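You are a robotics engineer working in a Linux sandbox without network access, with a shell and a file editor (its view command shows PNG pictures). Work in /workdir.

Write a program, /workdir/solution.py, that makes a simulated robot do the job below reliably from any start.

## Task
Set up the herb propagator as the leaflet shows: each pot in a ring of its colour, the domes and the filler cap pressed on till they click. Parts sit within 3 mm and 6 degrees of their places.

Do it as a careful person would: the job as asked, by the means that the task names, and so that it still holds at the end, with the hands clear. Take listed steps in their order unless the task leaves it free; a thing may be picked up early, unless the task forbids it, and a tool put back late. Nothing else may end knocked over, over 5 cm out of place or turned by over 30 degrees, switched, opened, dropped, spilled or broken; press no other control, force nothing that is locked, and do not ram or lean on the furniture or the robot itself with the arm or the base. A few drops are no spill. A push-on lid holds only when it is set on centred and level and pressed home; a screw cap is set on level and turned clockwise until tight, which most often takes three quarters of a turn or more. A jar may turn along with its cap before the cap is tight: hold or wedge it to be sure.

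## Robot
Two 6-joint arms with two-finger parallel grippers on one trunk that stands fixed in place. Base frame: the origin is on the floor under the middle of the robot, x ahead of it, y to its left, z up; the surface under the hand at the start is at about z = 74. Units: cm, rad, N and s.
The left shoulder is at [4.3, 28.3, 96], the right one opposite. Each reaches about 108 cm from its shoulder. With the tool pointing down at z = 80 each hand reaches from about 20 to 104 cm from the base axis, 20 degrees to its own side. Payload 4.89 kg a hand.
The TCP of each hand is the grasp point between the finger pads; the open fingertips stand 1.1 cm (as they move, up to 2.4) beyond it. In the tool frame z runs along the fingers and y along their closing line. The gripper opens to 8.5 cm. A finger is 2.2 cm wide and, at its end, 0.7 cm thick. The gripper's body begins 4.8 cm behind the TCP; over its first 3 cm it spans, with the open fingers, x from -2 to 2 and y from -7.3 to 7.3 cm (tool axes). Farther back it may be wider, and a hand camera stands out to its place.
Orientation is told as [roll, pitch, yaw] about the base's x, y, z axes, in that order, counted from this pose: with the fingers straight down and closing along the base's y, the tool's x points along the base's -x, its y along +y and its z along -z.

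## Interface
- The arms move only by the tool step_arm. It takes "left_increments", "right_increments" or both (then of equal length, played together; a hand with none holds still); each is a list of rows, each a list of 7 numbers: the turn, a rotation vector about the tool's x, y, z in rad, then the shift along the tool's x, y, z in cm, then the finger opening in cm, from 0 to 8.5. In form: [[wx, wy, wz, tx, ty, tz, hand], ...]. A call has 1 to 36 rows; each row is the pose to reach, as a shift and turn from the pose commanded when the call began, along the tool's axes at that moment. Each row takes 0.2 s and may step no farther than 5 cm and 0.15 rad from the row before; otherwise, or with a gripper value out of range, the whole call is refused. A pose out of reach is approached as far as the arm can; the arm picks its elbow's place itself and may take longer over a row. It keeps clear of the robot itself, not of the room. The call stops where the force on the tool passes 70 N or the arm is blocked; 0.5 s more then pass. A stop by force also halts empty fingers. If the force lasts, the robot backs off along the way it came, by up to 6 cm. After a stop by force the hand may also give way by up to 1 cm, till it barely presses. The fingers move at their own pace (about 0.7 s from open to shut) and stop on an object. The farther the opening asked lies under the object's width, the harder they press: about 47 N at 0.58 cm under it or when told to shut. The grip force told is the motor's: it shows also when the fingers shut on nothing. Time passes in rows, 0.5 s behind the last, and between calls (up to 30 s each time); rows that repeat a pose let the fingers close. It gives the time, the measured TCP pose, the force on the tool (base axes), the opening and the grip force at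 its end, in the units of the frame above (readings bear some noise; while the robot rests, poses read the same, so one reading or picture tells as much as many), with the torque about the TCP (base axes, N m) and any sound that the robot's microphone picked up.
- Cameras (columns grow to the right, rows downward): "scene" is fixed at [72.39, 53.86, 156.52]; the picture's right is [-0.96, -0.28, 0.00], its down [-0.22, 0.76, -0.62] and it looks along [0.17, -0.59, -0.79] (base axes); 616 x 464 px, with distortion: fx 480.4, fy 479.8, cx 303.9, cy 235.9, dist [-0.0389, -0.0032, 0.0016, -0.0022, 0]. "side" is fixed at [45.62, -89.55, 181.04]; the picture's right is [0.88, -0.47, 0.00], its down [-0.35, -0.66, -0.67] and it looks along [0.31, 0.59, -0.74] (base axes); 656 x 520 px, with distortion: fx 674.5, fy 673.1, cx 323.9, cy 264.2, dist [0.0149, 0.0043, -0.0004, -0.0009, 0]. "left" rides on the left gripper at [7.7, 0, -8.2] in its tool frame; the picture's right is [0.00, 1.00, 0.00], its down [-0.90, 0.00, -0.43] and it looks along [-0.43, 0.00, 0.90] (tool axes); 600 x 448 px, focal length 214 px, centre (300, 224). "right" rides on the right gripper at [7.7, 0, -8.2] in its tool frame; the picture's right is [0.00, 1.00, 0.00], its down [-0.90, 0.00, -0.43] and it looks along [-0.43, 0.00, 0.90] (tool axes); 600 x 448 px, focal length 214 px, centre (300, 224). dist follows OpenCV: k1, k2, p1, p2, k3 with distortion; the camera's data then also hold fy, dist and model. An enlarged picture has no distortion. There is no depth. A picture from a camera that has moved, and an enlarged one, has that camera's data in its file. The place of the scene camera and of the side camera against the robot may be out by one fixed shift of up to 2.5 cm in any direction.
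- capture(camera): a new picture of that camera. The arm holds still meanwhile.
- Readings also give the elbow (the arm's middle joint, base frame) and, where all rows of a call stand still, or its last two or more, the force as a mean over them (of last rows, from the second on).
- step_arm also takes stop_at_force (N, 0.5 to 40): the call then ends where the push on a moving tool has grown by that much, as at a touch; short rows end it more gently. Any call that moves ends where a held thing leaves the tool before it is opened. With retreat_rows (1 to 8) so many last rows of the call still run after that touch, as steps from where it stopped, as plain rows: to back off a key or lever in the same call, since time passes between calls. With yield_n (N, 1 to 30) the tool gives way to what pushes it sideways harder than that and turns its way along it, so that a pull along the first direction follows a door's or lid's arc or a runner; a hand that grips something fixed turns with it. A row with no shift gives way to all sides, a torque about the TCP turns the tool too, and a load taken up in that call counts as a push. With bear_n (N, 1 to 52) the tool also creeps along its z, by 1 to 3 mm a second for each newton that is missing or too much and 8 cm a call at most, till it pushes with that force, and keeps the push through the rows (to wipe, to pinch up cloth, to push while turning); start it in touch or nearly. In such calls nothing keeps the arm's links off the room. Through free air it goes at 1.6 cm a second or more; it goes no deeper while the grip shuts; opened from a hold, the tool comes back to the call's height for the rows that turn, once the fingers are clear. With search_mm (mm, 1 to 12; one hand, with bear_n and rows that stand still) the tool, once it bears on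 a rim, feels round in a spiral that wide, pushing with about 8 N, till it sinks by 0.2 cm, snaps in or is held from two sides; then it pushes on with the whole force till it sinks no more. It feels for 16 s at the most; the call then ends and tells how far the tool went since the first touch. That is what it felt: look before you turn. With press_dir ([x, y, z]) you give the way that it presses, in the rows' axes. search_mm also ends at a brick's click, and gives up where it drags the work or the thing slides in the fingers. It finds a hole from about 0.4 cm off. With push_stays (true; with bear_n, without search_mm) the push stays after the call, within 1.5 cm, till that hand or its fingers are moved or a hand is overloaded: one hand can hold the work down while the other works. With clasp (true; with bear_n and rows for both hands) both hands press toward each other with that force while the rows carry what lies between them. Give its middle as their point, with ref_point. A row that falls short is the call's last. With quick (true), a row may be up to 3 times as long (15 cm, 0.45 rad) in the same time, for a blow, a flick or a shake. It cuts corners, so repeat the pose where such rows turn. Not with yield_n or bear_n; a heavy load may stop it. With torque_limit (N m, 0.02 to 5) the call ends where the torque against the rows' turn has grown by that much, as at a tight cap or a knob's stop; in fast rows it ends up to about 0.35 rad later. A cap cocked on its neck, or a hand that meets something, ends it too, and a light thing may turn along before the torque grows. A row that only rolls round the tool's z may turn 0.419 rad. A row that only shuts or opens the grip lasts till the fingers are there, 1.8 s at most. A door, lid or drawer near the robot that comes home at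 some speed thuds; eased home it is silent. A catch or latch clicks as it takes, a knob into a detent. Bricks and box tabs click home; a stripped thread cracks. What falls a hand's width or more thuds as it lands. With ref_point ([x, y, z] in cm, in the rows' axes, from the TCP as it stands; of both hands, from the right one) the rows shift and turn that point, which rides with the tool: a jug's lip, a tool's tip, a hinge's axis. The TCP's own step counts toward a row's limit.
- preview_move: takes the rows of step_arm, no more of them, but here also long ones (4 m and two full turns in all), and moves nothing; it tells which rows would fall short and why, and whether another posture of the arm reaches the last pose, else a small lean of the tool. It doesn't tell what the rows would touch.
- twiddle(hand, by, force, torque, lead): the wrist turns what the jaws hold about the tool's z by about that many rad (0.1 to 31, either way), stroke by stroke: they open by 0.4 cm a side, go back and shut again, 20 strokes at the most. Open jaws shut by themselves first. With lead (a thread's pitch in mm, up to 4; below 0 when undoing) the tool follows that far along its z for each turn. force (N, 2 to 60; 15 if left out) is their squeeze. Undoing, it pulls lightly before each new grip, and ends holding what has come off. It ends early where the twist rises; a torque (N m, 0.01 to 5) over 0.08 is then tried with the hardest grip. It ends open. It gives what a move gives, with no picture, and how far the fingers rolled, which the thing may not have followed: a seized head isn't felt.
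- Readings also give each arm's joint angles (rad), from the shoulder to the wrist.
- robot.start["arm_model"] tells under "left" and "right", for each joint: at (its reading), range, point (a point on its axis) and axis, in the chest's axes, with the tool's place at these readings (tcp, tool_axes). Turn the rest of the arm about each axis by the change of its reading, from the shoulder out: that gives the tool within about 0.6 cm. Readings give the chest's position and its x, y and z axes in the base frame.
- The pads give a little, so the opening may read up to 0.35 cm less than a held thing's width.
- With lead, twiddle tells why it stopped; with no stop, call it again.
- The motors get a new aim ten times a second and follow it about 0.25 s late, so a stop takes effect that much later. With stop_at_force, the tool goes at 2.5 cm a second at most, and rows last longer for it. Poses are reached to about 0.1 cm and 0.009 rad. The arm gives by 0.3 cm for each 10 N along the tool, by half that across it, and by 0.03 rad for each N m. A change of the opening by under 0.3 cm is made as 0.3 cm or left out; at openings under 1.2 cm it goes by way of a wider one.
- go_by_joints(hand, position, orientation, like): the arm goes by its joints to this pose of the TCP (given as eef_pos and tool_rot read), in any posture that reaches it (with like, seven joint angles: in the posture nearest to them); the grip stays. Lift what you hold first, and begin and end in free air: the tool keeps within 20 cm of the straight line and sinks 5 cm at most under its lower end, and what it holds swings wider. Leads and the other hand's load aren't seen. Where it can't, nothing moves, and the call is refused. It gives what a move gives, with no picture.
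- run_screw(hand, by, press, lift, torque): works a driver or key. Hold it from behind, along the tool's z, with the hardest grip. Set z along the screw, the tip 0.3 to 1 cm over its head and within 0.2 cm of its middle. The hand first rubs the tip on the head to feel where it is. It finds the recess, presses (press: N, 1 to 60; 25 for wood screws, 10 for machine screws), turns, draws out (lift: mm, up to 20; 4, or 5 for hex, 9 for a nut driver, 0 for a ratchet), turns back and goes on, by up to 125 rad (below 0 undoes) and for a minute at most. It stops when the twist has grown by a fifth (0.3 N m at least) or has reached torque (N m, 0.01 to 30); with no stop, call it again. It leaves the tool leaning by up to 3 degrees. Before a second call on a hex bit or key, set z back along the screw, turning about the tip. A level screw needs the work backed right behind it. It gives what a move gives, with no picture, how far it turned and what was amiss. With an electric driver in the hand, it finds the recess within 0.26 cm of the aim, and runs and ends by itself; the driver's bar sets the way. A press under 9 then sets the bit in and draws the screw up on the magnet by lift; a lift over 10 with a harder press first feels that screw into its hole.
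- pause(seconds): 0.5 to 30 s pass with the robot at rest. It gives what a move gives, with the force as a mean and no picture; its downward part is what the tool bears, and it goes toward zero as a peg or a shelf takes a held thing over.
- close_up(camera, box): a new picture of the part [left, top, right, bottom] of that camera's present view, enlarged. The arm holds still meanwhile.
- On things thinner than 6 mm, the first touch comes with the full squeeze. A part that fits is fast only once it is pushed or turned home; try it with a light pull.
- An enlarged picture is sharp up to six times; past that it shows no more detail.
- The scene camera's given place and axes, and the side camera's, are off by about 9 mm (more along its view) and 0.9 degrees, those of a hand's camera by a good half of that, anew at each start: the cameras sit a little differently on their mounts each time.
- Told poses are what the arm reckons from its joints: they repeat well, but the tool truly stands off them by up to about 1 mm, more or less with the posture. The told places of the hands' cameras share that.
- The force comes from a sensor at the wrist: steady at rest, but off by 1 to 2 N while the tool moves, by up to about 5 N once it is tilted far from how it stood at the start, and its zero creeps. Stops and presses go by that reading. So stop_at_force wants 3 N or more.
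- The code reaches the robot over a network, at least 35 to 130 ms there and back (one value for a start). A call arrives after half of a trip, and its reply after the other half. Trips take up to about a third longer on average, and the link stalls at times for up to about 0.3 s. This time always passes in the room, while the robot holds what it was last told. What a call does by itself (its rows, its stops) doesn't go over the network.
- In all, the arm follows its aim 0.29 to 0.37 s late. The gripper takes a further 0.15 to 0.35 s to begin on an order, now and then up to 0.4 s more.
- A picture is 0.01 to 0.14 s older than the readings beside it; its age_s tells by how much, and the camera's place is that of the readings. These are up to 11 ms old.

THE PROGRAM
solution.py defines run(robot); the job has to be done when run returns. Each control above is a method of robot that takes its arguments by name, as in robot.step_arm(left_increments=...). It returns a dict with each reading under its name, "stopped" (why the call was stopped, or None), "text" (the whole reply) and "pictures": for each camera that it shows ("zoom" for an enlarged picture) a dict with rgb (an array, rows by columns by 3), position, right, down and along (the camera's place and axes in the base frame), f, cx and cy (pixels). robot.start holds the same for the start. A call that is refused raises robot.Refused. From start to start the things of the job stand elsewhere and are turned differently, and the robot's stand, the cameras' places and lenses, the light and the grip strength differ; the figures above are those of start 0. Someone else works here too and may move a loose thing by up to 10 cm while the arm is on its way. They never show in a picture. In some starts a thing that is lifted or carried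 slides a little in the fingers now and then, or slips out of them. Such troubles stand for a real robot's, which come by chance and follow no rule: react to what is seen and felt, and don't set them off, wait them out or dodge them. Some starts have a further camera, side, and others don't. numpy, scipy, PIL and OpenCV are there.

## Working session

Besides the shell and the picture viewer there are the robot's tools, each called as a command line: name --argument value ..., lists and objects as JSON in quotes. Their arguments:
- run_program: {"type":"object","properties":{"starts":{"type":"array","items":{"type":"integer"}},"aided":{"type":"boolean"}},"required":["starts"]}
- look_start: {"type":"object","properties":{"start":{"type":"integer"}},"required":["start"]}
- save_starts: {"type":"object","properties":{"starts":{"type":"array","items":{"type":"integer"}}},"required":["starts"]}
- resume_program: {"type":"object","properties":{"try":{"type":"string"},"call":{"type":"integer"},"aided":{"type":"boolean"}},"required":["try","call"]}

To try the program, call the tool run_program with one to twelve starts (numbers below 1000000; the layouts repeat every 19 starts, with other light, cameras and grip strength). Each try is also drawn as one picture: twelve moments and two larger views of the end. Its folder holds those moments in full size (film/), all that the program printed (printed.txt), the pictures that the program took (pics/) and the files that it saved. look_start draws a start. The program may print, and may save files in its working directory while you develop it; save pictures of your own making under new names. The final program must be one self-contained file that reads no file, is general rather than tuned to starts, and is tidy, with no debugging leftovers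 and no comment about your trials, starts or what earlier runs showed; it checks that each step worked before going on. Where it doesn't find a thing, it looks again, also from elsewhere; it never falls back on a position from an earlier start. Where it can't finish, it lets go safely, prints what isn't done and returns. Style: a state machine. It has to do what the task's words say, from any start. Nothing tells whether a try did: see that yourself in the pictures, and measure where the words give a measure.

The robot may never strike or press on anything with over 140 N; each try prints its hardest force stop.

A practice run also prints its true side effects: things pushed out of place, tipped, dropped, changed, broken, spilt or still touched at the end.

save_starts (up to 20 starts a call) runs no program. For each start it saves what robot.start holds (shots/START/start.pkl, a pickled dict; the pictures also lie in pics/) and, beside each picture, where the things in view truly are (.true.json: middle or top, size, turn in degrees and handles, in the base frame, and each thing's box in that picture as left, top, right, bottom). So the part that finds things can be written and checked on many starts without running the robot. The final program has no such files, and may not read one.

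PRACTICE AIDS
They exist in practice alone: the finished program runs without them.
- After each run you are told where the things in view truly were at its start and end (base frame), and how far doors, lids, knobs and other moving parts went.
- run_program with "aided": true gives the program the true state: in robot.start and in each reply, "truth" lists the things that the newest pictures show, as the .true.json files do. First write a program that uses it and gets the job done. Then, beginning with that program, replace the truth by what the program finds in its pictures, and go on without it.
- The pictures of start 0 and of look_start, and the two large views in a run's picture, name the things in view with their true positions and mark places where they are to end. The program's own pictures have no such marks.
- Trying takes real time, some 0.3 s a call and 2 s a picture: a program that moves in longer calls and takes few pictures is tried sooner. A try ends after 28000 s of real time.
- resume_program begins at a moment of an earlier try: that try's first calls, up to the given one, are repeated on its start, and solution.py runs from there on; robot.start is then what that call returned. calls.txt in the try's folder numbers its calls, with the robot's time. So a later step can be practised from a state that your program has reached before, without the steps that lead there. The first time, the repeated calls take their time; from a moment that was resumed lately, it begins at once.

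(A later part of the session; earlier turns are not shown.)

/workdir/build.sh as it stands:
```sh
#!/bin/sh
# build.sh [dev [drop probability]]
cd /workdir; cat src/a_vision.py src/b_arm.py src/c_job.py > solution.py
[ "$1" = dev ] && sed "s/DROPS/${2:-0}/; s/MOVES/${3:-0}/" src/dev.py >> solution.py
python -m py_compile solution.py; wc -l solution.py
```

```bash
cd /workdir && cat src/b_arm.py && cat src/dev.py
```

```text
# ---------------------------------------------------------------- the arms

SIDE_OFFSET, WRIST_LINK, WRIST_TO_TCP, WRIST_RADIUS = 13.4, 10.0, 24.2, 4.6
FULL_STRETCH, ROLL_LIMIT = 81.6, 2.92
FULLY_OPEN = 8.5
MOST_ROWS = 36
STAND_OFF = 7.0


@dataclass
class Posture:
    """How an arm stands for a tool pose; joints are points along its wrist."""
    heading: float
    stretch: float
    roll: float
    joints: np.ndarray


class Arm:
    def __init__(self, robot, side):
        self.robot, self.side = robot, side
        self.base = np.add(robot.start["chest position"], robot.start["arm_model"][side]["point"][0])
        self.sign = np.sign(self.base[1])
        shot = robot.start["pictures"][side]
        self.focal, self.picture_size = shot["f"], np.array(shot["rgb"].shape[1::-1])
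        self.camera = Camera()
        self.reading = robot.start
        self.opening = FULLY_OPEN
        self.clicked = False

    @property
    def pose(self):
        return Pose(np.array(self.reading[self.side + "_eef_pos"]), tool_axes(self.reading[self.side + "_tool_rot"]))

    @property
    def force(self):
        return np.array(self.reading[self.side + "_ft_force"])

    @property
    def gap(self):
        return self.reading[self.side + "_finger_gap"]

    def holds(self, model):
        return abs(self.gap - model.width) < 0.45 and self.reading[self.side + "_grip_force"] > 4

    def posture(self, pose):
        outer = pose.at - WRIST_TO_TCP * pose.axis
        x, y, _ = outer - self.base
        heading = np.arctan2(y, x) + self.sign * np.arcsin(SIDE_OFFSET / max(np.hypot(x, y), SIDE_OFFSET))
        across = np.array([-np.sin(heading), np.cos(heading), 0.0])
        link = unit(np.cross(pose.axis, across))
        inner = outer - WRIST_LINK * link
        stretch = np.sqrt(((inner - self.base) ** 2).sum() - SIDE_OFFSET ** 2)
        joints = [outer, inner, inner - 2.4 * link] + [inner + self.sign * k * across for k in (6, 12, 17)]
        return Posture(heading, stretch, np.arctan2(link @ pose.axes[:, 1], -link @ pose.axes[:, 0]), np.array(joints))

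    def angles(self, pose):
        """The tool's tilt about the base's x and y, and its spin counted the way round that the wrist can go."""
        posture, across = self.posture(pose), np.cross(pose.axis, UP)
        tilt = across * np.arccos(np.clip(-pose.axis[2], -1, 1)) / (np.linalg.norm(across) + 1e-12)
        spin, expected = Pose(pose.at, turn(-tilt) @ pose.axes @ TOOL_DOWN).yaw, posture.heading - posture.roll
        return np.array([tilt[0], tilt[1], expected + wrap(spin - expected)])

    def leg(self, start, goal, step):
        """The poses of a straight move that starts and ends gently."""
        first, last = self.angles(start), self.angles(goal)
        angle = np.linalg.norm((last - first)[:2]) + abs((last - first)[2])
        length = max(np.linalg.norm(goal.at - start.at) / step, angle / 0.145)
        steps = np.r_[0.5, np.ones(max(int(np.ceil(length)) - 1, 0)), 0.5]
        return [Pose(start.at + share * (goal.at - start.at), tilted_axes(*(first + share * (last - first))))
                for share in np.cumsum(steps) / steps.sum()]

    def play(self, rows, **options):
        try:
            self.reading = self.robot.step_arm(**{self.side + "_increments": np.array(rows).tolist()}, **options)
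        except self.robot.Refused:
            return False
        self.clicked |= bool(re.search("heard.*(snap|click)", self.reading["text"]))
        return not self.reading["stopped"]

    def move(self, *goals, opening=None, step=4.5, **options):
        """Go through the goals in turn; False if the hand was stopped on the way."""
        self.opening = self.opening if opening is None else opening
        while goals:
            start = self.pose
            legs = [self.leg(a, b, step) for a, b in zip((start, *goals), goals)]
            path = sum(legs, [])[:MOST_ROWS]
            rows = [[*turn_vector(start.axes.T @ pose.axes), *start.local(pose.at), self.opening] for pose in path]
            if not self.play(rows, **options):
                return False
            if np.linalg.norm(self.pose.at - path[-1].at) > 1.5:
                return False
            goals = goals[(np.cumsum([len(leg) for leg in legs]) <= MOST_ROWS).sum():]
        return True

    def feel(self, *goals):
        """Go slowly and stop at a touch."""
        return self.move(*goals, step=0.45, stop_at_force=5)

    def rise(self, height):
        return self.move(self.pose.shifted(height * UP), step=2.5)

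    def draw_back(self):
        return self.move(self.pose.shifted(-STAND_OFF * self.pose.axis), step=2.5)

    def grip(self, opening):
        self.opening = opening
        self.play([[0, 0, 0, 0, 0, 0, opening]])

    def look(self, points=None):
        """A picture from the hand, enlarged round the points if any are given."""
        if points is None:
            return Picture(self.robot.capture(camera=self.side)["pictures"][self.side], self.camera, self.gap)
        size = self.picture_size
        ahead = (self.pose @ self.camera.mount).local(points)
        uv = size / 2 + self.focal * ahead[:, :2] / np.maximum(ahead[:, 2:], 1)
        half = size / 2 * np.clip(((np.ptp(uv, axis=0) + 24) / size).max(), 1 / 6, 1)
        return self.close_up(np.clip((uv.min(0) + uv.max(0)) / 2, half, size - half), half)

    def tiles(self):
        """The view beyond the fingers, in pieces that show twice the detail."""
        size = self.picture_size
        return [self.close_up(size * [x, y], size / 4) for x in (0.26, 0.74) for y in (0.26, 0.6)]

    def close_up(self, middle, half):
        box = np.round(np.r_[middle - half, middle + half]).astype(int).tolist()
        return Picture(self.robot.close_up(camera=self.side, box=box)["pictures"]["zoom"], self.camera, self.gap)

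    def vantage(self, target, distance, turned, pitch, roll=0.0):
        """A pose whose camera sees the target beyond the fingers, drawn in till it is within reach."""
        outward = unit((target - self.base) * [1, 1, 0])
        axes = tool_axes([roll, pitch, np.arctan2(outward[1], outward[0]) + 0.17 * self.sign + turned])
        sight = axes @ CAMERA_MOUNT.axes @ unit(np.array([0, -0.15, 1]))
        pose = Pose(target - distance * sight - axes @ CAMERA_MOUNT.at, axes)
        pose.at[2] = max(pose.at[2], TABLE_ABOUT + 17)
        while self.posture(pose).stretch > FULL_STRETCH - 2:
            pose = pose.shifted(-outward)
        return pose

    def rest_pose(self):
        turned = np.clip(-self.posture(self.pose).roll, -2.6, 2.6)
        return Pose(self.base + [48, 6 * self.sign, 9], tool_axes([0, 0, 0.4 * self.sign + turned]))


# ---------------------------------------------------------------- planning grips

SPINS = [place(0, 0, 0, spin) for spin in np.radians(np.arange(0, 360, 5))]
CAMERA_BEYOND_DECK = np.array([abs(spin.yaw + np.pi / 2) < 0.45 for spin in SPINS])
PITCHES = (0.2, 0.3, 0.4, 0.5, 0.6, 0.7, 0.8, 0.9, 1.0)
FINGER_PLAY = 1.3
LEAST_ROOM, AMPLE_ROOM = 0.2, 1.3
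TURN_COST, SLANT_COST, REPEAT_COST = 0.08, 0.4, 1.5
NUDGE, RAKE_STROKE = 5.0, 10.0
EASY_REACH, FAR_OFF = 90.0, 102.0


def hand_solids(width, opening):
    """The hand as it closes from an opening on a part's width."""
    fingers = [solid.placed(place(0, 0, fingertip(width) - fingertip(opening))) for solid in finger_solids(opening)]
    camera = block(4.0, 4.0, -3.6, 0.6).placed(Pose(CAMERA_MOUNT.at, turn([0, -CAMERA_SLANT, 0])))
    return fingers + [camera, block(2.4, 3.6, -13.2, -8.6, x=-4.8), cylinder(WRIST_RADIUS, -20, -12)]


@lru_cache
def hand_points(width, opening):
    return np.vstack([solid.surface(0.55 if solid.half.min() < 0.5 else 1.2) for solid in hand_solids(width, opening)])


def pinch(model, pitch):
    """The tool's pose on a part's axis, the pads as far down their band as they may go."""
    axes = tool_axes([0, pitch, 0])
    height = model.band[0] + min(PAD_HALF_WIDTH * abs(np.sin(pitch)), 0.3 * np.ptp(model.band))
    return Pose(height * UP - fingertip(model.width) * axes[:, 2], axes)


@dataclass
class Site:
    """A part's pose with what is round it and under it, and the tool's axes in the grips that failed there."""
    pose: Pose
    obstacles: list
    floor: float
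    failed: tuple = ()


def spin_costs(arm, anchor, tool, points, site):
    """For each spin of the tool about the anchor's axis: its cost in room, reach and slant, and the wrist's roll."""
    poses = [anchor @ spin @ tool for spin in SPINS]
    postures = [arm.posture(pose) for pose in poses]
    rolls = np.array([posture.roll for posture in postures])
    stretch = np.array([max(posture.stretch, arm.posture(pose.shifted(10 * UP)).stretch)
                        for pose, posture in zip(poses, postures)])
    slant = np.array([np.pi - pose.lean for pose in poses])
    level = np.array([abs(pose.axes[2, 1]) < 0.35 for pose in poses])
    usable = np.flatnonzero((np.abs(rolls) < ROLL_LIMIT) & (stretch < FULL_STRETCH - 0.4) & (slant < 1.05) & level)
    costs = np.full(len(SPINS), np.inf)
    if len(usable):
        cloud = np.array([np.vstack([poses[k].point(points), postures[k].joints]) for k in usable])
        girth = np.r_[np.zeros(len(points)), np.full(cloud.shape[1] - len(points), WRIST_RADIUS)]
        lowest = (cloud[..., 2] - girth).min(0)
        room = [(cloud[..., 2] - girth).min(1) - site.floor]
        for solid in site.obstacles:
            low = lowest < solid.top + AMPLE_ROOM
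            if low.any():
                room.append((solid.distance(cloud[:, low]) - girth[low]).min(1))
        tight = (np.maximum(AMPLE_ROOM - np.array(room), 0) ** 2).sum(0) + 0.3 * ramp(stretch[usable], 78, FULL_STRETCH)
        costs[usable] = np.where(np.min(room, axis=0) > LEAST_ROOM, tight + SLANT_COST * slant[usable], np.inf)
    for axes in site.failed:
        costs += [REPEAT_COST * (np.trace(axes.T @ pose.axes) > 2.85) for pose in poses]
    return costs, rolls


@dataclass
class Grip:
    """tool is the hand's pose in the part's frame, spin the turn that the part is given for its place.

    With next_grip, the part is brought to the meeting pose and handed to the other arm.
    """
    arm: Arm
    tool: Pose
    spin: Pose
    cost: float
    next_grip: "Grip" = None
    meeting: Pose = None


def plan_grip(arm, model, start, goal):
    """The roomiest way for an arm to take a part from one site to another, or None."""
    points, handle = hand_points(model.width, model.width + FINGER_PLAY), place(model.grip_x, 0, 0)
    roll_now, best = arm.posture(arm.pose).roll, None
    for pitch in PITCHES + tuple(-pitch for pitch in PITCHES if max(start.pose.lean, goal.pose.lean) > 0.5):
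        if best and best.cost < SLANT_COST * (abs(pitch) + abs(start.pose.lean - abs(pitch))):
            continue
        tool = pinch(model, pitch)
        taking, take_rolls = spin_costs(arm, start.pose @ handle, tool, points, start)
        if np.isinf(taking).all():
            continue
        putting, put_rolls = spin_costs(arm, goal.pose @ handle, tool, points, goal)
        total = 0.3 * (pitch < 0) + (taking + TURN_COST * np.abs(take_rolls - roll_now))[:, None] + putting
        total += TURN_COST * np.abs(take_rolls[:, None] - put_rolls)
        if model is DECK:
            total[~np.diag(CAMERA_BEYOND_DECK)] = np.inf
        take, put = np.unravel_index(total.argmin(), total.shape)
        if total[take, put] < (best.cost if best else np.inf):
            best = Grip(arm, handle @ SPINS[take] @ tool, SPINS[put] @ SPINS[take].inverse(), total[take, put])
    return best


def waist_grips(arm, model, start):
    """The ways in which an arm can lift a fallen part by its waist, roomiest first."""
    points, grips = hand_points(model.width, model.width + FINGER_PLAY), []
    deepest = np.clip(start.pose.point(model.waist * UP)[2] - start.floor - 1.2, 0.25, 0.9)
    for pitch in np.outer(np.arange(1.2, 3.0, 0.2), [1, -1]).ravel():
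        axes = tool_axes([0, pitch, 0])
        by_the_rim = (-0.4,) if model is DOME and abs(pitch) > 2.1 else ()
        for beyond in dict.fromkeys((deepest, 0.25, *by_the_rim)):
            tool = Pose(model.waist * UP + (beyond - fingertip(model.width)) * axes[:, 2], axes)
            costs = spin_costs(arm, start.pose, tool, points, start)[0] + 0.6 * abs(pitch) + 2 * (deepest - beyond)
            if np.isfinite(costs.min()):
                grips.append(Grip(arm, SPINS[costs.argmin()] @ tool, SPINS[0], costs.min()))
                break
    return sorted(grips, key=lambda grip: grip.cost)


def meeting_pose(giver, giving, taking, point):
    """The part's pose at which two tools reach down to it in a V, each from its own side."""
    down, across = unit(giving.axis + taking.axis), unit(giving.axis - taking.axis)
    axes = np.diag([giver.sign, -giver.sign, -1]) @ np.array([np.cross(across, down), across, down])
    return Pose(point - axes @ taking.at, axes)


def plan_hand_over(giver, taker, model, start, goal, point):
    """A way for one arm to lift a fallen part and for the other to take it over at a point, or None."""
    opening = model.width + FINGER_PLAY
    points = hand_points(model.width, opening)
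    front = points[points[:, 2] > -12]
    for grip in waist_grips(giver, model, start)[:4]:
        hand = [solid.placed(grip.tool) for solid in hand_solids(model.width, opening)]
        options = []
        for pitch in PITCHES[:7]:
            tool = pinch(model, pitch)
            putting = spin_costs(taker, goal.pose, tool, points, goal)[0]
            for spin in SPINS[::2] if np.isfinite(putting.min()) else ():
                taking = spin @ tool
                between = np.arccos(taking.axis @ grip.tool.axis)
                if not 1.0 < between < 2.6:
                    continue
                meeting = meeting_pose(giver, grip.tool, taking, point)
                roll = max(abs(giver.posture(meeting @ grip.tool).roll), abs(taker.posture(meeting @ taking).roll))
                parting = [0 * UP] + [way * k for way in (grip.tool.axis, -taking.axis) for k in (1.5, 3.0)]
                cloud = np.vstack([taking.point(front) + shift for shift in parting])
                room = min(solid.distance(cloud).min() for solid in hand)
                if room > 0.5 and roll < ROLL_LIMIT - 0.3:
                    cost = grip.cost + putting.min() + 2 * max(AMPLE_ROOM - room, 0) ** 2 + 0.3 * between
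                    second = Grip(taker, taking, SPINS[putting.argmin()] @ spin.inverse(), cost)
                    options.append(Grip(giver, grip.tool, grip.spin, cost, second, meeting))
        if options:
            return min(options, key=lambda option: option.cost)
    return None


def poke(pitch):
    """The tool's pose with the lower edge of the shut fingertips at the origin."""
    axes = tool_axes([0, pitch, 0])
    return Pose(-axes @ [0.25 - PAD_HALF_WIDTH, 0, fingertip(0)], axes)


def plan_press(arm, site):
    """The tool's pose for pressing down on a site, or None."""
    roll_now, options = arm.posture(arm.pose).roll, []
    for pitch in PITCHES[:6]:
        costs, rolls = spin_costs(arm, site.pose, poke(pitch), hand_points(0, 0), site)
        costs += 1.1 * pitch + 0.15 * np.abs(rolls - roll_now)
        options.append((costs.min(), site.pose @ SPINS[costs.argmin()] @ poke(pitch)))
    cost, pose = min(options, key=lambda option: option[0])
    return pose if np.isfinite(cost) else None


def plan_nudge(arm, model, site):
    """The tool's pose and the shift with which to push a part somewhere roomier and nearer, or None."""
    surface, middle = site.pose.point(model.surface(1.0)), model.middle(site.pose)
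    beside = Site(site.pose, site.obstacles + model.placed(site.pose), site.floor, site.failed)
    height, options = max(site.floor, surface[:, 2].min()) + 0.6, []
    for way in lathe((1, 0), count=24):
        behind = ((middle - surface) @ way).max() + 1.8
        start, shift = Pose(np.r_[(middle - behind * way)[:2], height]), (NUDGE + 1) * way
        before, after = (max(flat_distance(spot, arm.base), EASY_REACH) for spot in (middle, middle + shift))
        if after > before + 0.3 or middle[0] + shift[0] < WORK_AREA[0, 0, 0] + 8:
            continue
        room = [min(solid.distance(surface + k * way).min() for solid in site.obstacles) for k in (1.5, 3.0, NUDGE)]
        for pitch in (0.2, 0.5, 0.8, 1.0) if min(room) > -0.2 else ():
            costs = spin_costs(arm, start, poke(pitch), hand_points(0, 0), beside)[0]
            if np.isfinite(costs.min()):
                costs += spin_costs(arm, start.shifted(shift), poke(pitch), hand_points(0, 0), site)[0]
            if np.isfinite(costs.min()):
                cost = 0.3 * costs.min() - min(np.mean(room), 3) + 0.4 * after
                options.append((cost, start @ SPINS[costs.argmin()] @ poke(pitch), shift))
                break
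    return min(options, key=lambda option: option[0])[1:] if options else None


def rake_poses(arm, model, site):
    """The float's poses, most crosswise first, from which a stroke along its x draws a part nearer."""
    surface, middle = site.pose.point(model.surface(1.0)), model.middle(site.pose)
    inward = unit((arm.base - middle) * [1, 1, 0])
    for angle in np.outer((0.6, 0.8, 0.95, 1.1, 1.2, 1.3), (1, -1)).ravel():
        way, along = turn(angle * UP) @ inward, turn((angle - np.sign(angle) * np.pi / 2) * UP) @ inward
        path = surface + np.linspace(0.2, 1, 5)[:, None, None] * RAKE_STROKE * way
        if all(solid.distance(path).min() > 0 for solid in site.obstacles):
            behind, axis = ((middle - surface) @ way).max() + 0.9, unit(along + 0.3 * UP)
            foot = np.r_[(middle - behind * way - 1.3 * along)[:2], site.floor + 0.7]
            yield Pose(foot, np.column_stack([way, np.cross(axis, way), axis]))


# ================================================================ dev only
import pickle as _pk, time as _t, traceback as _tb, json as _js
np.set_printoptions(precision=2, suppress=True, linewidth=200)
def tool_angles(axes): return Rotation.from_matrix(axes @ TOOL_DOWN).as_euler("xyz")
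_LOG = open("log.txt", "w")
def _log(*a):
    print(*a, file=_LOG); _LOG.flush()
_D = dict(call=0, pic=0, fits=[], truth=None, t0=_t.time(), time=0.0, quiet=False)

class _Robot:
    def __init__(s, r): s.r, s.start, s.Refused = r, r.start, r.Refused
    def __getattr__(s, name):
        f = getattr(s.r, name)
        def g(**kw):
            o = f(**kw); _D["call"] += 1; _D["time"] = o.get("time", _D["time"])
            if "truth" in o and o["truth"]: _D["truth"] = o["truth"]
            for k, p in (o.get("pictures") or {}).items(): p["id"] = "p%d" % _D["pic"]; _D["pic"] += 1
            if name == "step_arm":
                h = "left" if "left_increments" in kw else "right"
                extra = [l.replace("hand out of reach, approached as far as the arm can", "OOR").replace("the force on the tool changed by as much as was asked", "touch")[:70] for l in o["text"].split("\n") if not l.startswith(("left_", "right_", "chest", "time", "left joints", "right joints"))]
                _log("   #%d %.0fs %s %drows" % (_D["call"], o["time"], h[0], len(kw[h + "_increments"])), np.array(o[h + "_eef_pos"]), np.array(o[h + "_tool_rot"]), "F", o[h + "_ft_force"], "gap", o[h + "_finger_gap"], o[h + "_grip_force"], extra or "")
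            return o
        return g

_pinit = Picture.__init__
def _pi(s, shot, camera, gap):
    _pinit(s, shot, camera, gap); s.id, s.gap = shot.get("id"), gap
Picture.__init__ = _pi

def _sol(x): return (x.pose.at, x.pose.axes, x.half, x.is_round)
_fit = fit
def fit(model, guess, pictures, slack, reach=0.6, screens=(), frame=None, camera=None, **kw):
    c = pictures[0].camera; m0 = c.mount
    r = _fit(model, guess, pictures, slack, reach, screens, frame, camera, **kw)
    tr = ""
    if _D["truth"]:
        key = model.name.split()[0] if "pot" in model.name else model.name
        mid = r.pose.point([0, 0, {"deck": 1.05, "trough": -1.7, "dome": 2.4, "filler cap": 1.2, "gauge tube": 3.8, "float": 4.95}.get(model.name, 2.7)])
        ts = [t for t in _D["truth"] if key in t["name"]]
        if ts:
            t = min(ts, key=lambda t: np.linalg.norm(mid - t["centre"])); tr = "ERR %s tilt %s" % (mid - t["centre"], t["tilt"]) + (" yaw %s" % t["yaw"] if model in (DECK, TROUGH) else "")
    if _D.get("state") == "examine" and reach == 1.5: return r
    if r.score > 0.45 or not _D["quiet"]:
        _log("      fit%d %s %s s%.2f" % (len(_D["fits"]), model.name, pictures[-1].id, r.score), r.pose.at, "d", r.pose.at - guess.at, "ax(deg)", np.degrees(r.pose.axis[:2]).round(1), "yaw %.2f" % np.degrees(r.pose.yaw) if model in (DECK, TROUGH) else "%s/%s" % (r.matched.astype(int), r.seen.astype(int)), tr, ("mount %s" % (c.mount.at - CAMERA_MOUNT.at)) if camera else "")
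        _D["fits"].append(dict(model=model.name, guess=(guess.at, guess.axes), pics=[(p.id, p.gap) for p in pictures], slack=slack, reach=reach, screens=[_sol(x) for x in screens], frame=frame, cal=camera is not None, mount=(m0.at, m0.axes), gain=c.gain, pose=(r.pose.at, r.pose.axes), score=r.score, truth=_D["truth"], kw=kw, state=_D.get("state"), quiet=_D["quiet"]))
    return r

_np = Job.note_parts
def _note(s, *a, **k):
    _D["quiet"] = True; r = _np(s, *a, **k); _D["quiet"] = False
    if r: _log("      loose:", "; ".join("%s %s" % (p.model.name, p.pose.at.round(1)) for p in s.loose))
    return r
Job.note_parts = _note

_DROP = float("DROPS"); _rng = None; _dropped = set()
_carry = Job.carry
def carry(s):
    global _rng
    if _rng is None: _rng = np.random.default_rng(int(1000 * abs(s.base.at[0] + s.base.at[1])) % 100000)
    far = _DROP == -1 and not _D.get("drops") and "pot" in s.seat.model.name and flat_distance(s.part.middle, s.arm.base) > 104
    if far or s.seat in s.seats and s.seat not in _dropped and _rng.random() < _DROP * (0.3 if s.seat.model is DECK else 2 if "pot" in s.seat.model.name else 1):
        a = s.arm; m = s.seat.model; goal = s.seat_tool(); p = a.pose
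        at = p.at + (goal.at - p.at) * [1, 1, 0] * _rng.uniform(0, 1) ** 2 * (0.2 if far else 0.8)
        tilt = turn(np.r_[_rng.normal(size=2), 0] * 0.35 * (m is not DECK))
        if (tilt @ p.axes)[2, 2] > -0.6: tilt = np.eye(3)
        s.travel(Pose(at + (7.5 + 2 * (m in (TUBE, FLOAT, CAP))) * UP, tilt @ p.axes)); a.grip(m.width + 1.5); _log("      FORCED DROP", m.name); _D["drops"] = _D.get("drops", 0) + 1
        _dropped.add(s.seat); return s.lost
    _dropped.add(s.seat)
    return _carry(s)
Job.carry = carry

_MOVE = float("MOVES"); _moved = set(); _mr = None
_pick = Job.pick
def pick(s):
    global _mr
    if _mr is None: _mr = np.random.default_rng(int(1000 * abs(s.base.at[0] - s.base.at[1])) % 100000)
    key = sum(x.done for x in s.seats)
    if _MOVE and key not in _moved and _mr.random() < _MOVE * (2 if key == 0 else 1):
        c = [p for p in s.loose if any(x.model is p.model for x in s.present_step)]
        c.sort(key=lambda p: min(flat_distance(p.middle, a.base) for a in s.arms))
        for _ in range(40 if c else 0):
            p = c[0]; d = turn(_mr.uniform(0, 6.3) * UP)[:, 0] * _mr.uniform(2, 10); q = p.pose.shifted(d)
            if min(x.distance(q.point(p.model.surface(1.))).min() for x in s.obstacles(p)) > 1 and q.at[0] > 64:
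                p.pose = q; _log("      FAKE MOVE", p.model.name, d); _D["moves"] = _D.get("moves", 0) + 1; break
    _moved.add(key)
    pots = [p for p in s.loose if "pot" in p.model.name]
    if _DROP == -2 and not _D.get("raked") and len(pots) == 1 == len(s.present_step) and s.present_step[0].model is pots[0].model and flat_distance(pots[0].middle, s.arms[1].base) > 103 and s.plan(pots[0], s.present_step[0]):
        global rake_poses
        _rp, k = rake_poses, int(_mr.integers(3, 10)); rake_poses = lambda *a: list(_rp(*a))[k:]
        _D["raked"] = 1; s.part = pots[0]; _log("      FORCED RAKE", k); r = s.fetch_rake(); rake_poses = _rp; return r
    if _DROP > 0 and not _D.get("room"):
        for p in s.loose:
            S = p.pose.point(p.model.surface(1.0))
            if p.pose.lean > 0.5 and any(x.distance(S).min() < 3.4 for o in s.loose if o is not p and o.model not in (TUBE, FLOAT) for x in o.solids):
                _D["room"] = 1; s.part = p; _log("      FORCED ROOM"); return s.make_room
    return _pick(s)
Job.pick = pick

def _run(s):
    state = s.find_deck; seq = []
    while state:
        _log("== %s call %d t %.0f real %.0f" % (state.__name__, _D["call"], _D["time"], _t.time() - _D["t0"]), s.seat and (s.seat.model.name, s.seat.where, s.seat.tries))
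        if state.__name__ == "approach": _log("      grip", s.grip.arm.side, "cost %.2f" % s.grip.cost, "pick", tool_angles((s.part.pose @ s.grip.tool).axes), "put", tool_angles((s.base @ s.seat.target @ s.grip.spin @ s.grip.tool).axes), s.part.pose.at, "lean %.0f" % np.degrees(s.part.pose.lean), "HANDOVER" * bool(s.grip.next_grip))
        if state.__name__ == "examine": _log("      clues", [(m.name, p.round(1).tolist()) for m, p in s.clues])
        seq.append(state.__name__); _D["state"] = state.__name__
        state = state()
    print(" ".join("%s:%d" % (n, seq.count(n)) for n in dict.fromkeys(seq) if n not in ("find_deck", "find_trough", "calibrate_other", "finish", "choose", "pick", "release", "check_deck")), "drops", _D.get("drops", 0), "moves", _D.get("moves", 0), "sim %.0f real %.0f calls %d" % (_D["time"], _t.time() - _D["t0"], _D["call"]))
Job.run = _run

_main = run
def run(robot):
    try: _main(_Robot(robot))
    except Exception: _log(_tb.format_exc()); print(_tb.format_exc()[-700:])
    _pk.dump(_D["fits"], open("fits.pkl", "wb"))
```

```bash
cd /workdir && mkdir -p bak/v32 && cp src/*.py bak/v32/ && ./build.sh dev -1 0
```

```text
1996 solution.py
```

run_program --starts '[90210,72,61,48,50,51]' --aided true

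```text
start 90210: the program ran to its end; ended at 663 s after 374 calls; force stops 0; side effects: none; picture: runs/032_start90210/film.png
truly, at the start (base frame, cm): propagator trough middle [83.2, 7.1, 76.1], turned -87.0 degrees; gauge tube middle [83.0, 29.3, 78.2], turned -90.0 degrees; red-tipped float middle [76.0, 29.3, 79.3], turned -90.0 degrees; pot deck middle [88.5, 42.5, 75.8], turned 0.0 degrees; orange basil pot middle [96.2, -25.7, 77.1], turned -135.0 degrees; orange basil pot middle [108.1, -18.8, 76.7], turned -96.0 degrees; yellow parsley pot middle [111.3, -38.0, 76.7], turned -43.0 degrees; yellow parsley pot middle [110.3, -26.9, 76.7], turned -156.0 degrees; purple chive pot middle [93.7, -33.5, 77.1], turned -38.0 degrees; purple chive pot middle [90.4, -15.9, 77.1], turned -91.0 degrees; clear dome middle [82.8, -15.7, 76.8], turned -91.0 degrees; clear dome middle [82.6, -24.3, 76.8], turned -91.0 degrees; blue filler cap middle [90.0, 29.3, 75.6], turned -90.0 degrees; clear dome middle [82.5, -32.9, 76.8], turned -91.0 degrees; clear dome middle [75.2, -15.6, 76.8], turned -91.0 degrees; clear dome middle [75.0, -24.2, 76.8], turned -91.0 degrees
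truly, at the end (base frame, cm): propagator trough middle [83.3, 7.1, 76.1], turned -87.0 degrees; gauge tube middle [87.7, -4.4, 78.4], turned -112.0 degrees; red-tipped float middle [87.7, -4.3, 79.3], turned -112.0 degrees; pot deck middle [83.4, 7.2, 78.8], turned -87.0 degrees; orange basil pot middle [86.5, 17.9, 77.5], turned -36.0 degrees; orange basil pot middle [117.4, -6.3, 76.2], turned 62.0 degrees; yellow parsley pot middle [87.0, 10.3, 77.5], turned 15.0 degrees; yellow parsley pot middle [79.7, 9.9, 77.5], turned 173.0 degrees; purple chive pot middle [87.4, 2.7, 77.5], turned 21.0 degrees; purple chive pot middle [80.1, 2.3, 77.5], turned -68.0 degrees; clear dome middle [82.8, -15.7, 76.8], turned -91.0 degrees; clear dome middle [80.1, 2.3, 82.0], turned -44.0 degrees; blue filler cap middle [80.5, -4.7, 78.2], turned 133.0 degrees; clear dome middle [79.7, 9.9, 82.0], turned 14.0 degrees; clear dome middle [87.4, 2.7, 82.0], turned -34.0 degrees; clear dome middle [87.0, 10.3, 82.0], turned -67.0 degrees
Not done: orange pot in the front orange ring; dome on the pot in the front orange ring
approach:15 grasp:15 carry:15 align:14 insert:14 check:13 press:6 check_others:6 search:1 lost:1 hunt:1 examine:5 make_room:4 fetch_rake:4 nudge:4 inspect:1 drops 1 moves 0 sim 663 real 878 calls 374

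start 72: the program ran to its end; ended at 934 s after 505 calls; force stops 0; side effects: none; picture: runs/032_start72/film.png
truly, at the start (base frame, cm): propagator trough middle [85.0, 2.0, 76.1], turned -90.0 degrees; gauge tube middle [83.0, 24.3, 78.2], turned -90.0 degrees; red-tipped float middle [76.0, 24.3, 79.3], turned -90.0 degrees; pot deck middle [88.5, 37.5, 75.8], turned 0.0 degrees; orange basil pot middle [95.3, -27.6, 77.1], turned 145.0 degrees; orange basil pot middle [110.2, -27.5, 76.7], turned -62.0 degrees; yellow parsley pot middle [91.3, -37.1, 77.1], turned -90.0 degrees; yellow parsley pot middle [98.9, -19.9, 77.1], turned -90.0 degrees; purple chive pot middle [112.0, -42.0, 76.7], turned 103.0 degrees; purple chive pot middle [91.3, -19.9, 77.1], turned -90.0 degrees; clear dome middle [83.7, -19.9, 76.8], turned -90.0 degrees; clear dome middle [83.7, -28.5, 76.8], turned -90.0 degrees; blue filler cap middle [90.0, 24.3, 75.6], turned -90.0 degrees; clear dome middle [83.7, -37.1, 76.8], turned -90.0 degrees; clear dome middle [76.1, -19.9, 76.8], turned -90.0 degrees; clear dome middle [76.1, -28.5, 76.8], turned -90.0 degrees
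truly, at the end (base frame, cm): propagator trough middle [85.0, 2.1, 76.1], turned -90.0 degrees; gauge tube middle [88.6, -9.6, 78.4], turned -110.0 degrees; red-tipped float middle [88.5, -9.5, 79.3], turned -111.0 degrees; pot deck middle [85.0, 2.2, 78.8], turned -90.0 degrees; orange basil pot middle [88.7, 12.5, 77.5], turned 120.0 degrees; orange basil pot middle [81.5, 12.6, 77.5], turned 143.0 degrees; yellow parsley pot middle [88.6, 5.0, 77.5], turned -70.0 degrees; yellow parsley pot middle [81.5, 5.1, 77.5], turned -141.0 degrees; purple chive pot middle [81.5, -2.5, 77.5], turned 129.0 degrees; purple chive pot middle [88.6, -2.6, 77.5], turned -36.0 degrees; clear dome middle [81.5, -2.5, 82.0], turned -74.0 degrees; clear dome middle [81.5, 5.1, 82.0], turned 4.0 degrees; blue filler cap middle [81.4, -9.6, 78.2], turned 155.0 degrees; clear dome middle [88.6, -2.6, 82.0], turned -12.0 degrees; clear dome middle [81.5, 12.6, 82.0], turned -64.0 degrees; clear dome middle [88.6, 5.0, 82.0], turned -69.0 degrees
The propagator is set up.
approach:21 grasp:20 carry:20 align:16 insert:16 check:15 press:7 check_others:7 search:1 lost:1 hunt:1 examine:7 make_room:3 fetch_rake:3 rake:3 put_down:3 hand_over:1 inspect:1 drops 1 moves 0 sim 934 real 1179 calls 505

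start 61: the program ran to its end; ended at 806 s after 469 calls; force stops 0; side effects: none; picture: runs/032_start61/film.png
truly, at the start (base frame, cm): propagator trough middle [84.8, -13.1, 76.1], turned -87.0 degrees; gauge tube middle [83.0, 9.3, 78.2], turned -90.0 degrees; red-tipped float middle [76.0, 9.3, 79.3], turned -90.0 degrees; pot deck middle [88.5, 22.5, 75.8], turned 0.0 degrees; orange basil pot middle [100.2, -38.7, 77.1], turned 169.0 degrees; orange basil pot middle [110.9, -48.0, 76.7], turned 57.0 degrees; yellow parsley pot middle [91.3, -52.1, 77.1], turned -90.0 degrees; yellow parsley pot middle [111.0, -39.2, 76.7], turned -174.0 degrees; purple chive pot middle [84.9, -59.5, 76.7], turned -104.0 degrees; purple chive pot middle [90.9, -44.5, 77.1], turned -140.0 degrees; clear dome middle [83.7, -34.9, 76.8], turned -90.0 degrees; clear dome middle [83.7, -43.5, 76.8], turned -90.0 degrees; blue filler cap middle [90.0, 9.3, 75.6], turned -90.0 degrees; clear dome middle [83.7, -52.1, 76.8], turned -90.0 degrees; clear dome middle [76.1, -34.9, 76.8], turned -90.0 degrees; clear dome middle [76.1, -43.5, 76.8], turned -90.0 degrees
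truly, at the end (base frame, cm): propagator trough middle [84.8, -13.1, 76.1], turned -87.0 degrees; gauge tube middle [89.2, -24.6, 78.4], turned -111.0 degrees; red-tipped float middle [89.3, -24.5, 79.3], turned -117.0 degrees; pot deck middle [84.9, -13.1, 78.8], turned -87.0 degrees; orange basil pot middle [88.0, -2.5, 77.5], turned -167.0 degrees; orange basil pot middle [80.8, -2.9, 77.5], turned 113.0 degrees; yellow parsley pot middle [88.4, -10.1, 77.5], turned -147.0 degrees; yellow parsley pot middle [81.2, -10.5, 77.5], turned 160.0 degrees; purple chive pot middle [88.9, -17.7, 77.5], turned -36.0 degrees; purple chive pot middle [81.6, -18.1, 77.5], turned 124.0 degrees; clear dome middle [81.2, -10.5, 82.0], turned -7.0 degrees; clear dome middle [80.8, -2.9, 82.0], turned -72.0 degrees; blue filler cap middle [82.0, -25.1, 78.2], turned -52.0 degrees; clear dome middle [81.6, -18.1, 82.0], turned -65.0 degrees; clear dome middle [88.4, -10.1, 82.0], turned -72.0 degrees; clear dome middle [88.0, -2.5, 82.0], turned -64.0 degrees
The propagator is set up.
approach:18 grasp:18 carry:17 align:16 insert:16 give_up_grip:1 examine:5 make_room:3 fetch_rake:3 nudge:3 lost:4 hunt:4 check:15 press:7 check_others:7 search:1 hand_over:1 inspect:1 drops 1 moves 0 sim 806 real 1045 calls 469

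start 48: the program ran to its end; ended at 662 s after 396 calls; force stops 0; side effects: none; picture: runs/032_start48/film.png
truly, at the start (base frame, cm): propagator trough middle [85.0, -8.0, 76.1], turned -90.0 degrees; gauge tube middle [83.0, 14.3, 78.2], turned -90.0 degrees; red-tipped float middle [76.0, 14.3, 79.3], turned -90.0 degrees; pot deck middle [88.5, 27.5, 75.8], turned 0.0 degrees; orange basil pot middle [98.3, -39.2, 77.1], turned -89.0 degrees; orange basil pot middle [101.8, -50.3, 77.1], turned -159.0 degrees; yellow parsley pot middle [91.7, -32.1, 77.1], turned -83.0 degrees; yellow parsley pot middle [98.1, -30.6, 77.1], turned -89.0 degrees; purple chive pot middle [89.3, -54.6, 76.7], turned 10.0 degrees; purple chive pot middle [109.8, -32.6, 76.7], turned -166.0 degrees; clear dome middle [82.9, -30.9, 76.8], turned -89.0 degrees; clear dome middle [83.1, -39.5, 76.8], turned -89.0 degrees; blue filler cap middle [90.0, 14.3, 75.6], turned -90.0 degrees; clear dome middle [83.2, -48.0, 76.8], turned -89.0 degrees; clear dome middle [75.3, -31.0, 76.8], turned -89.0 degrees; clear dome middle [75.5, -39.6, 76.8], turned -89.0 degrees
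truly, at the end (base frame, cm): propagator trough middle [85.1, -8.0, 76.1], turned -90.0 degrees; gauge tube middle [88.5, -19.9, 78.4], turned -117.0 degrees; red-tipped float middle [88.4, -20.0, 79.3], turned -115.0 degrees; pot deck middle [85.0, -8.1, 78.8], turned -90.0 degrees; orange basil pot middle [88.7, 2.3, 77.5], turned -94.0 degrees; orange basil pot middle [81.4, 2.4, 77.5], turned -124.0 degrees; yellow parsley pot middle [88.6, -5.3, 77.5], turned -63.0 degrees; yellow parsley pot middle [81.4, -5.2, 77.5], turned 31.0 degrees; purple chive pot middle [88.6, -12.9, 77.5], turned 50.0 degrees; purple chive pot middle [81.4, -12.9, 77.5], turned -126.0 degrees; clear dome middle [81.4, -12.9, 82.0], turned -87.0 degrees; clear dome middle [81.4, 2.4, 82.0], turned -92.0 degrees; blue filler cap middle [81.4, -19.9, 78.2], turned -75.0 degrees; clear dome middle [81.4, -5.2, 82.0], turned 38.0 degrees; clear dome middle [88.6, -5.3, 82.0], turned -91.0 degrees; clear dome middle [88.7, 2.3, 82.0], turned -77.0 degrees
The propagator is set up.
approach:20 grasp:17 carry:17 align:16 insert:16 check:15 press:7 check_others:7 search:1 lost:1 hunt:1 examine:1 give_up_grip:1 inspect:1 drops 1 moves 0 sim 662 real 832 calls 396

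start 50: the program ran to its end; ended at 683 s after 380 calls; force stops 0; side effects: none; picture: runs/032_start50/film.png
truly, at the start (base frame, cm): propagator trough middle [85.0, 7.0, 76.1], turned -90.0 degrees; gauge tube middle [82.7, 31.0, 78.2], turned -90.0 degrees; red-tipped float middle [75.7, 31.1, 79.3], turned -90.0 degrees; pot deck middle [88.2, 44.2, 75.8], turned 0.0 degrees; orange basil pot middle [99.7, -26.2, 77.1], turned 126.0 degrees; orange basil pot middle [107.3, -35.9, 76.7], turned -56.0 degrees; yellow parsley pot middle [91.1, -38.3, 76.7], turned 31.0 degrees; yellow parsley pot middle [109.9, -20.0, 76.7], turned 116.0 degrees; purple chive pot middle [110.0, -28.3, 76.7], turned 97.0 degrees; purple chive pot middle [90.6, -14.4, 77.1], turned -91.0 degrees; clear dome middle [83.0, -14.3, 76.8], turned -91.0 degrees; clear dome middle [82.8, -22.9, 76.8], turned -91.0 degrees; blue filler cap middle [89.7, 31.0, 75.6], turned -90.0 degrees; clear dome middle [82.6, -31.5, 76.8], turned -91.0 degrees; clear dome middle [75.4, -14.1, 76.8], turned -91.0 degrees; clear dome middle [75.2, -22.7, 76.8], turned -91.0 degrees
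truly, at the end (base frame, cm): propagator trough middle [85.1, 6.9, 76.1], turned -90.0 degrees; gauge tube middle [88.7, -4.9, 78.4], turned -116.0 degrees; red-tipped float middle [88.7, -5.0, 79.3], turned -116.0 degrees; pot deck middle [85.1, 6.9, 78.8], turned -90.0 degrees; orange basil pot middle [88.8, 17.3, 77.5], turned 120.0 degrees; orange basil pot middle [81.6, 17.3, 77.5], turned -22.0 degrees; yellow parsley pot middle [88.8, 9.7, 77.5], turned 55.0 degrees; yellow parsley pot middle [81.6, 9.6, 77.5], turned 101.0 degrees; purple chive pot middle [120.1, -32.4, 76.7], turned 41.0 degrees; purple chive pot middle [88.7, 2.1, 77.5], turned -62.0 degrees; clear dome middle [83.0, -14.3, 76.8], turned -91.0 degrees; clear dome middle [81.6, 9.6, 82.0], turned -71.0 degrees; blue filler cap middle [81.5, -4.9, 78.2], turned 130.0 degrees; clear dome middle [88.7, 2.1, 82.0], turned -48.0 degrees; clear dome middle [81.6, 17.3, 82.0], turned -71.0 degrees; clear dome middle [88.8, 9.7, 82.0], turned -73.0 degrees
Not done: purple pot in the front purple ring; dome on the pot in the front purple ring
approach:15 grasp:15 carry:15 align:14 insert:14 check:13 press:6 check_others:6 search:1 lost:1 hunt:1 examine:5 make_room:4 fetch_rake:4 nudge:4 inspect:1 drops 1 moves 0 sim 683 real 912 calls 380

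start 51: the program ran to its end; ended at 577 s after 363 calls; force stops 0; side effects: none; picture: runs/032_start51/film.png
truly, at the start (base frame, cm): propagator trough middle [83.6, -4.0, 76.1], turned -89.0 degrees; gauge tube middle [83.0, 19.3, 78.2], turned -90.0 degrees; red-tipped float middle [76.0, 19.3, 79.3], turned -90.0 degrees; pot deck middle [88.5, 32.5, 75.8], turned 0.0 degrees; orange basil pot middle [108.9, -38.6, 76.7], turned -8.0 degrees; orange basil pot middle [90.4, -34.4, 77.1], turned -88.0 degrees; yellow parsley pot middle [90.6, -41.4, 77.1], turned 161.0 degrees; yellow parsley pot middle [99.6, -28.5, 77.1], turned 57.0 degrees; purple chive pot middle [99.0, -39.1, 77.1], turned -25.0 degrees; purple chive pot middle [90.2, -25.8, 77.1], turned -88.0 degrees; clear dome middle [82.6, -26.1, 76.8], turned -88.0 degrees; clear dome middle [82.8, -34.7, 76.8], turned -88.0 degrees; blue filler cap middle [90.0, 19.3, 75.6], turned -90.0 degrees; clear dome middle [83.1, -43.3, 76.8], turned -88.0 degrees; clear dome middle [75.0, -26.3, 76.8], turned -88.0 degrees; clear dome middle [75.2, -34.9, 76.8], turned -88.0 degrees
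truly, at the end (base frame, cm): propagator trough middle [83.7, -4.1, 76.1], turned -89.0 degrees; gauge tube middle [87.5, -15.9, 78.4], turned -114.0 degrees; red-tipped float middle [87.5, -15.9, 79.3], turned -114.0 degrees; pot deck middle [83.7, -4.1, 78.8], turned -89.0 degrees; orange basil pot middle [80.0, 6.2, 77.5], turned 43.0 degrees; orange basil pot middle [87.2, 6.4, 77.5], turned 23.0 degrees; yellow parsley pot middle [87.3, -1.2, 77.5], turned 147.0 degrees; yellow parsley pot middle [80.1, -1.4, 77.5], turned 174.0 degrees; purple chive pot middle [80.3, -9.0, 77.5], turned -4.0 degrees; purple chive pot middle [87.4, -8.9, 77.5], turned 168.0 degrees; clear dome middle [80.3, -9.0, 82.0], turned -119.0 degrees; clear dome middle [80.1, -1.4, 82.0], turned -1.0 degrees; blue filler cap middle [80.3, -16.0, 78.2], turned 142.0 degrees; clear dome middle [87.4, -8.9, 82.0], turned -27.0 degrees; clear dome middle [80.0, 6.2, 82.0], turned -67.0 degrees; clear dome middle [87.3, -1.2, 82.0], turned -71.0 degrees
The propagator is set up.
approach:19 grasp:16 carry:16 align:16 insert:16 check:15 press:7 check_others:7 search:1 give_up_grip:1 inspect:1 drops 0 moves 0 sim 577 real 689 calls 363
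```

```bash
cd /workdir; cat lg.sh; grep -n "^==" runs/032_start61/log.txt | awk '{print $1,$2,$4,$9,$10,$11,$12,$13,$14,$15}' | sed -n 1,140p | tr '\n' ';' | cut -c1-6000
```

```text
#!/bin/bash
# lg.sh 9_0 [fromcall tocall] : compact log; without calls, the state sequence
d=$(printf "runs/%03d_start%s" ${1%_*} ${1#*_})
if [ -z "$2" ]; then grep "^==\|FORCED\|FAKE" $d/log.txt | awk '{s=$2; if(s=="approach"){gsub(/[(),\047]/,"");printf "\n%s %s/%s: ",$4,$9,$(NF-2)} else if(s!="choose"&&s!="pick"&&s!="release") printf "%s ",substr(s,1,4)}' | awk '{k=$0; sub(/^[0-9]+ /,"",k); if(k==p){n++} else {if(n)print "   (x"n" more)"; n=0; print; p=k}}' | grep -v "gras carr alig inse chec \(pres chec \)\?$" | cut -c1-150; echo; exit; fi
awk -v a=$2 -v b=$3 '/^==/{on=($4>=a&&$4<=b)} on' $d/log.txt | grep -v "^== choose\|^== pick" | sed -E 's/ +/ /g; s/\[ /[/g; s/ \]/]/g; s/ real [0-9]+//; s/ax\(deg\)/ax/; s/stopped in row/stop/; s/ \((left|right) hand\)//; s/; the commanded.*//; s/-0\.( |\])/0\1/g' | cut -c1-${4:-190}
1:== find_deck 0 None      ;12:== find_trough 13 None      ;25:== choose 19 None      ;33:== pick 19 None      ;34:== approach 19 ('deck', 'in the trough', 0)  ;39:== grasp 23 ('deck', 'in the trough', 0)  ;43:== carry 26 ('deck', 'in the trough', 1)  ;46:== align 28 ('deck', 'in the trough', 1)  ;51:== insert 32 ('deck', 'in the trough', 1)  ;55:== check_deck 35 ('deck', 'in the trough', 1)  ;57:== choose 36 ('deck', 'in the trough', 1)  ;58:== calibrate_other 36 ('deck', 'in the trough', 1)  ;69:== choose 50 ('deck', 'in the trough', 1)  ;82:== pick 50 None      ;83:== approach 50 ('filler cap', 'in FILL', 0)  ;90:== grasp 54 ('filler cap', 'in FILL', 0)  ;94:== give_up_grip 57 ('filler cap', 'in FILL', 0)  ;95:== choose 57 ('filler cap', 'in FILL', 0)  ;96:== examine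 57 ('filler cap', 'in FILL', 0)  ;112:== choose 65 ('filler cap', 'in FILL', 0)  ;113:== pick 65 None      ;114:== make_room 65 None      ;115:== fetch_rake 65 None      ;116:== nudge 65 None      ;124:== lost 72 None      ;126:== hunt 73 None      ;131:== choose 81 None      ;132:== examine 81 None      ;146:== choose 87 None      ;147:== pick 87 None      ;148:== make_room 87 None      ;149:== fetch_rake 87 None      ;150:== nudge 87 None      ;158:== lost 94 None      ;160:== hunt 95 None      ;166:== choose 103 None      ;167:== examine 103 None      ;181:== choose 109 None      ;182:== pick 109 None      ;183:== make_room 109 None      ;184:== fetch_rake 109 None      ;185:== nudge 109 None      ;192:== lost 115 None      ;194:== hunt 116 None      ;199:== choose 123 None      ;200:== examine 123 None      ;214:== choose 129 None      ;215:== pick 129 None      ;216:== approach 129 ('filler cap', 'in FILL', 0)  ;222:== grasp 134 ('filler cap', 'in FILL', 0)  ;226:== carry 137 ('filler cap', 'in FILL', 1)  ;230:== align 140 ('filler cap', 'in FILL', 1)  ;233:== insert 142 ('filler cap', 'in FILL', 1)  ;237:== check 145 ('filler cap', 'in FILL', 1)  ;240:== choose 147 ('filler cap', 'in FILL', 1)  ;241:== press 147 ('filler cap', 'in FILL', 1)  ;246:== check_others 151 ('filler cap', 'in FILL', 2)  ;249:== choose 152 ('filler cap', 'in FILL', 2)  ;250:== search 152 None      ;261:== choose 155 None      ;262:== pick 155 None      ;263:== approach 155 ('purple pot', 'in the back purple ring',;269:== grasp 158 ('purple pot', 'in the back purple ring',;273:== carry 161 ('purple pot', 'in the back purple ring',;277:== align 164 ('purple pot', 'in the back purple ring',;280:== insert 166 ('purple pot', 'in the back purple ring',;284:== check 169 ('purple pot', 'in the back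 purple ring',;287:== choose 171 ('purple pot', 'in the back purple ring',;288:== pick 171 None      ;289:== approach 171 ('purple pot', 'in the front purple ring',;300:== grasp 175 ('purple pot', 'in the front purple ring',;304:== carry 178 ('purple pot', 'in the front purple ring',;308:== align 181 ('purple pot', 'in the front purple ring',;311:== insert 183 ('purple pot', 'in the front purple ring',;315:== check 186 ('purple pot', 'in the front purple ring',;318:== choose 188 ('purple pot', 'in the front purple ring',;319:== pick 188 None      ;320:== approach 188 ('yellow pot', 'in the back yellow ring',;327:== grasp 192 ('yellow pot', 'in the back yellow ring',;331:== carry 195 ('yellow pot', 'in the back yellow ring',;335:== align 198 ('yellow pot', 'in the back yellow ring',;338:== insert 200 ('yellow pot', 'in the back yellow ring',;342:== check 203 ('yellow pot', 'in the back yellow ring',;345:== choose 205 ('yellow pot', 'in the back yellow ring',;346:== pick 205 None      ;347:== approach 205 ('orange pot', 'in the back orange ring',;353:== grasp 209 ('orange pot', 'in the back orange ring',;357:== carry 212 ('orange pot', 'in the back orange ring',;361:== align 215 ('orange pot', 'in the back orange ring',;364:== insert 217 ('orange pot', 'in the back orange ring',;368:== check 220 ('orange pot', 'in the back orange ring',;371:== choose 222 ('orange pot', 'in the back orange ring',;372:== pick 222 None      ;373:== approach 222 ('orange pot', 'in the front orange ring',;379:== grasp 226 ('orange pot', 'in the front orange ring',;383:== carry 229 ('orange pot', 'in the front orange ring',;389:== lost 233 ('orange pot', 'in the front orange ring',;391:== hunt 234 ('orange pot', 'in the front orange ring',;394:== choose 240 ('orange pot', 'in the front orange ring',;395:==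 examine 240 ('orange pot', 'in the front orange ring',;408:== choose 246 ('orange pot', 'in the front orange ring',;409:== pick 246 None      ;410:== approach 246 ('yellow pot', 'in the front yellow ring',;414:== grasp 249 ('yellow pot', 'in the front yellow ring',;418:== carry 252 ('yellow pot', 'in the front yellow ring',;423:== align 256 ('yellow pot', 'in the front yellow ring',;426:== insert 258 ('yellow pot', 'in the front yellow ring',;430:== check 261 ('yellow pot', 'in the front yellow ring',;433:== choose 263 ('yellow pot', 'in the front yellow ring',;434:== pick 263 None      ;435:== approach 263 ('orange pot', 'in the front orange ring',;440:== grasp 267 ('orange pot', 'in the front orange ring',;444:== hand_over 270 ('orange pot', 'in the front orange ring',;454:== carry 279 ('orange pot', 'in the front orange ring',;457:== align 281 ('orange pot', 'in the front orange ring',;460:== insert 283 ('orange pot', 'in the front orange ring',;464:== check 286 ('orange pot', 'in the front orange ring',;467:== choose 288 ('orange pot', 'in the front orange ring',;468:== pick 288 None      ;469:== approach 288 ('dome', 'on the pot in the back;480:== grasp 294 ('dome', 'on the pot in the back;484:== carry 297 ('dome', 'on the pot in the back;488:== align 300 ('dome', 'on the pot in the back;491:== insert 302 ('dome', 'on the pot in the back;495:== check 305 ('dome', 'on the pot in the back;498:== choose 307 ('dome', 'on the pot in the back;499:== press 307 ('dome', 'on the pot in the back;505:== check_others 312 ('dome', 'on the pot in the back;514:== choose 313 ('dome', 'on t
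```

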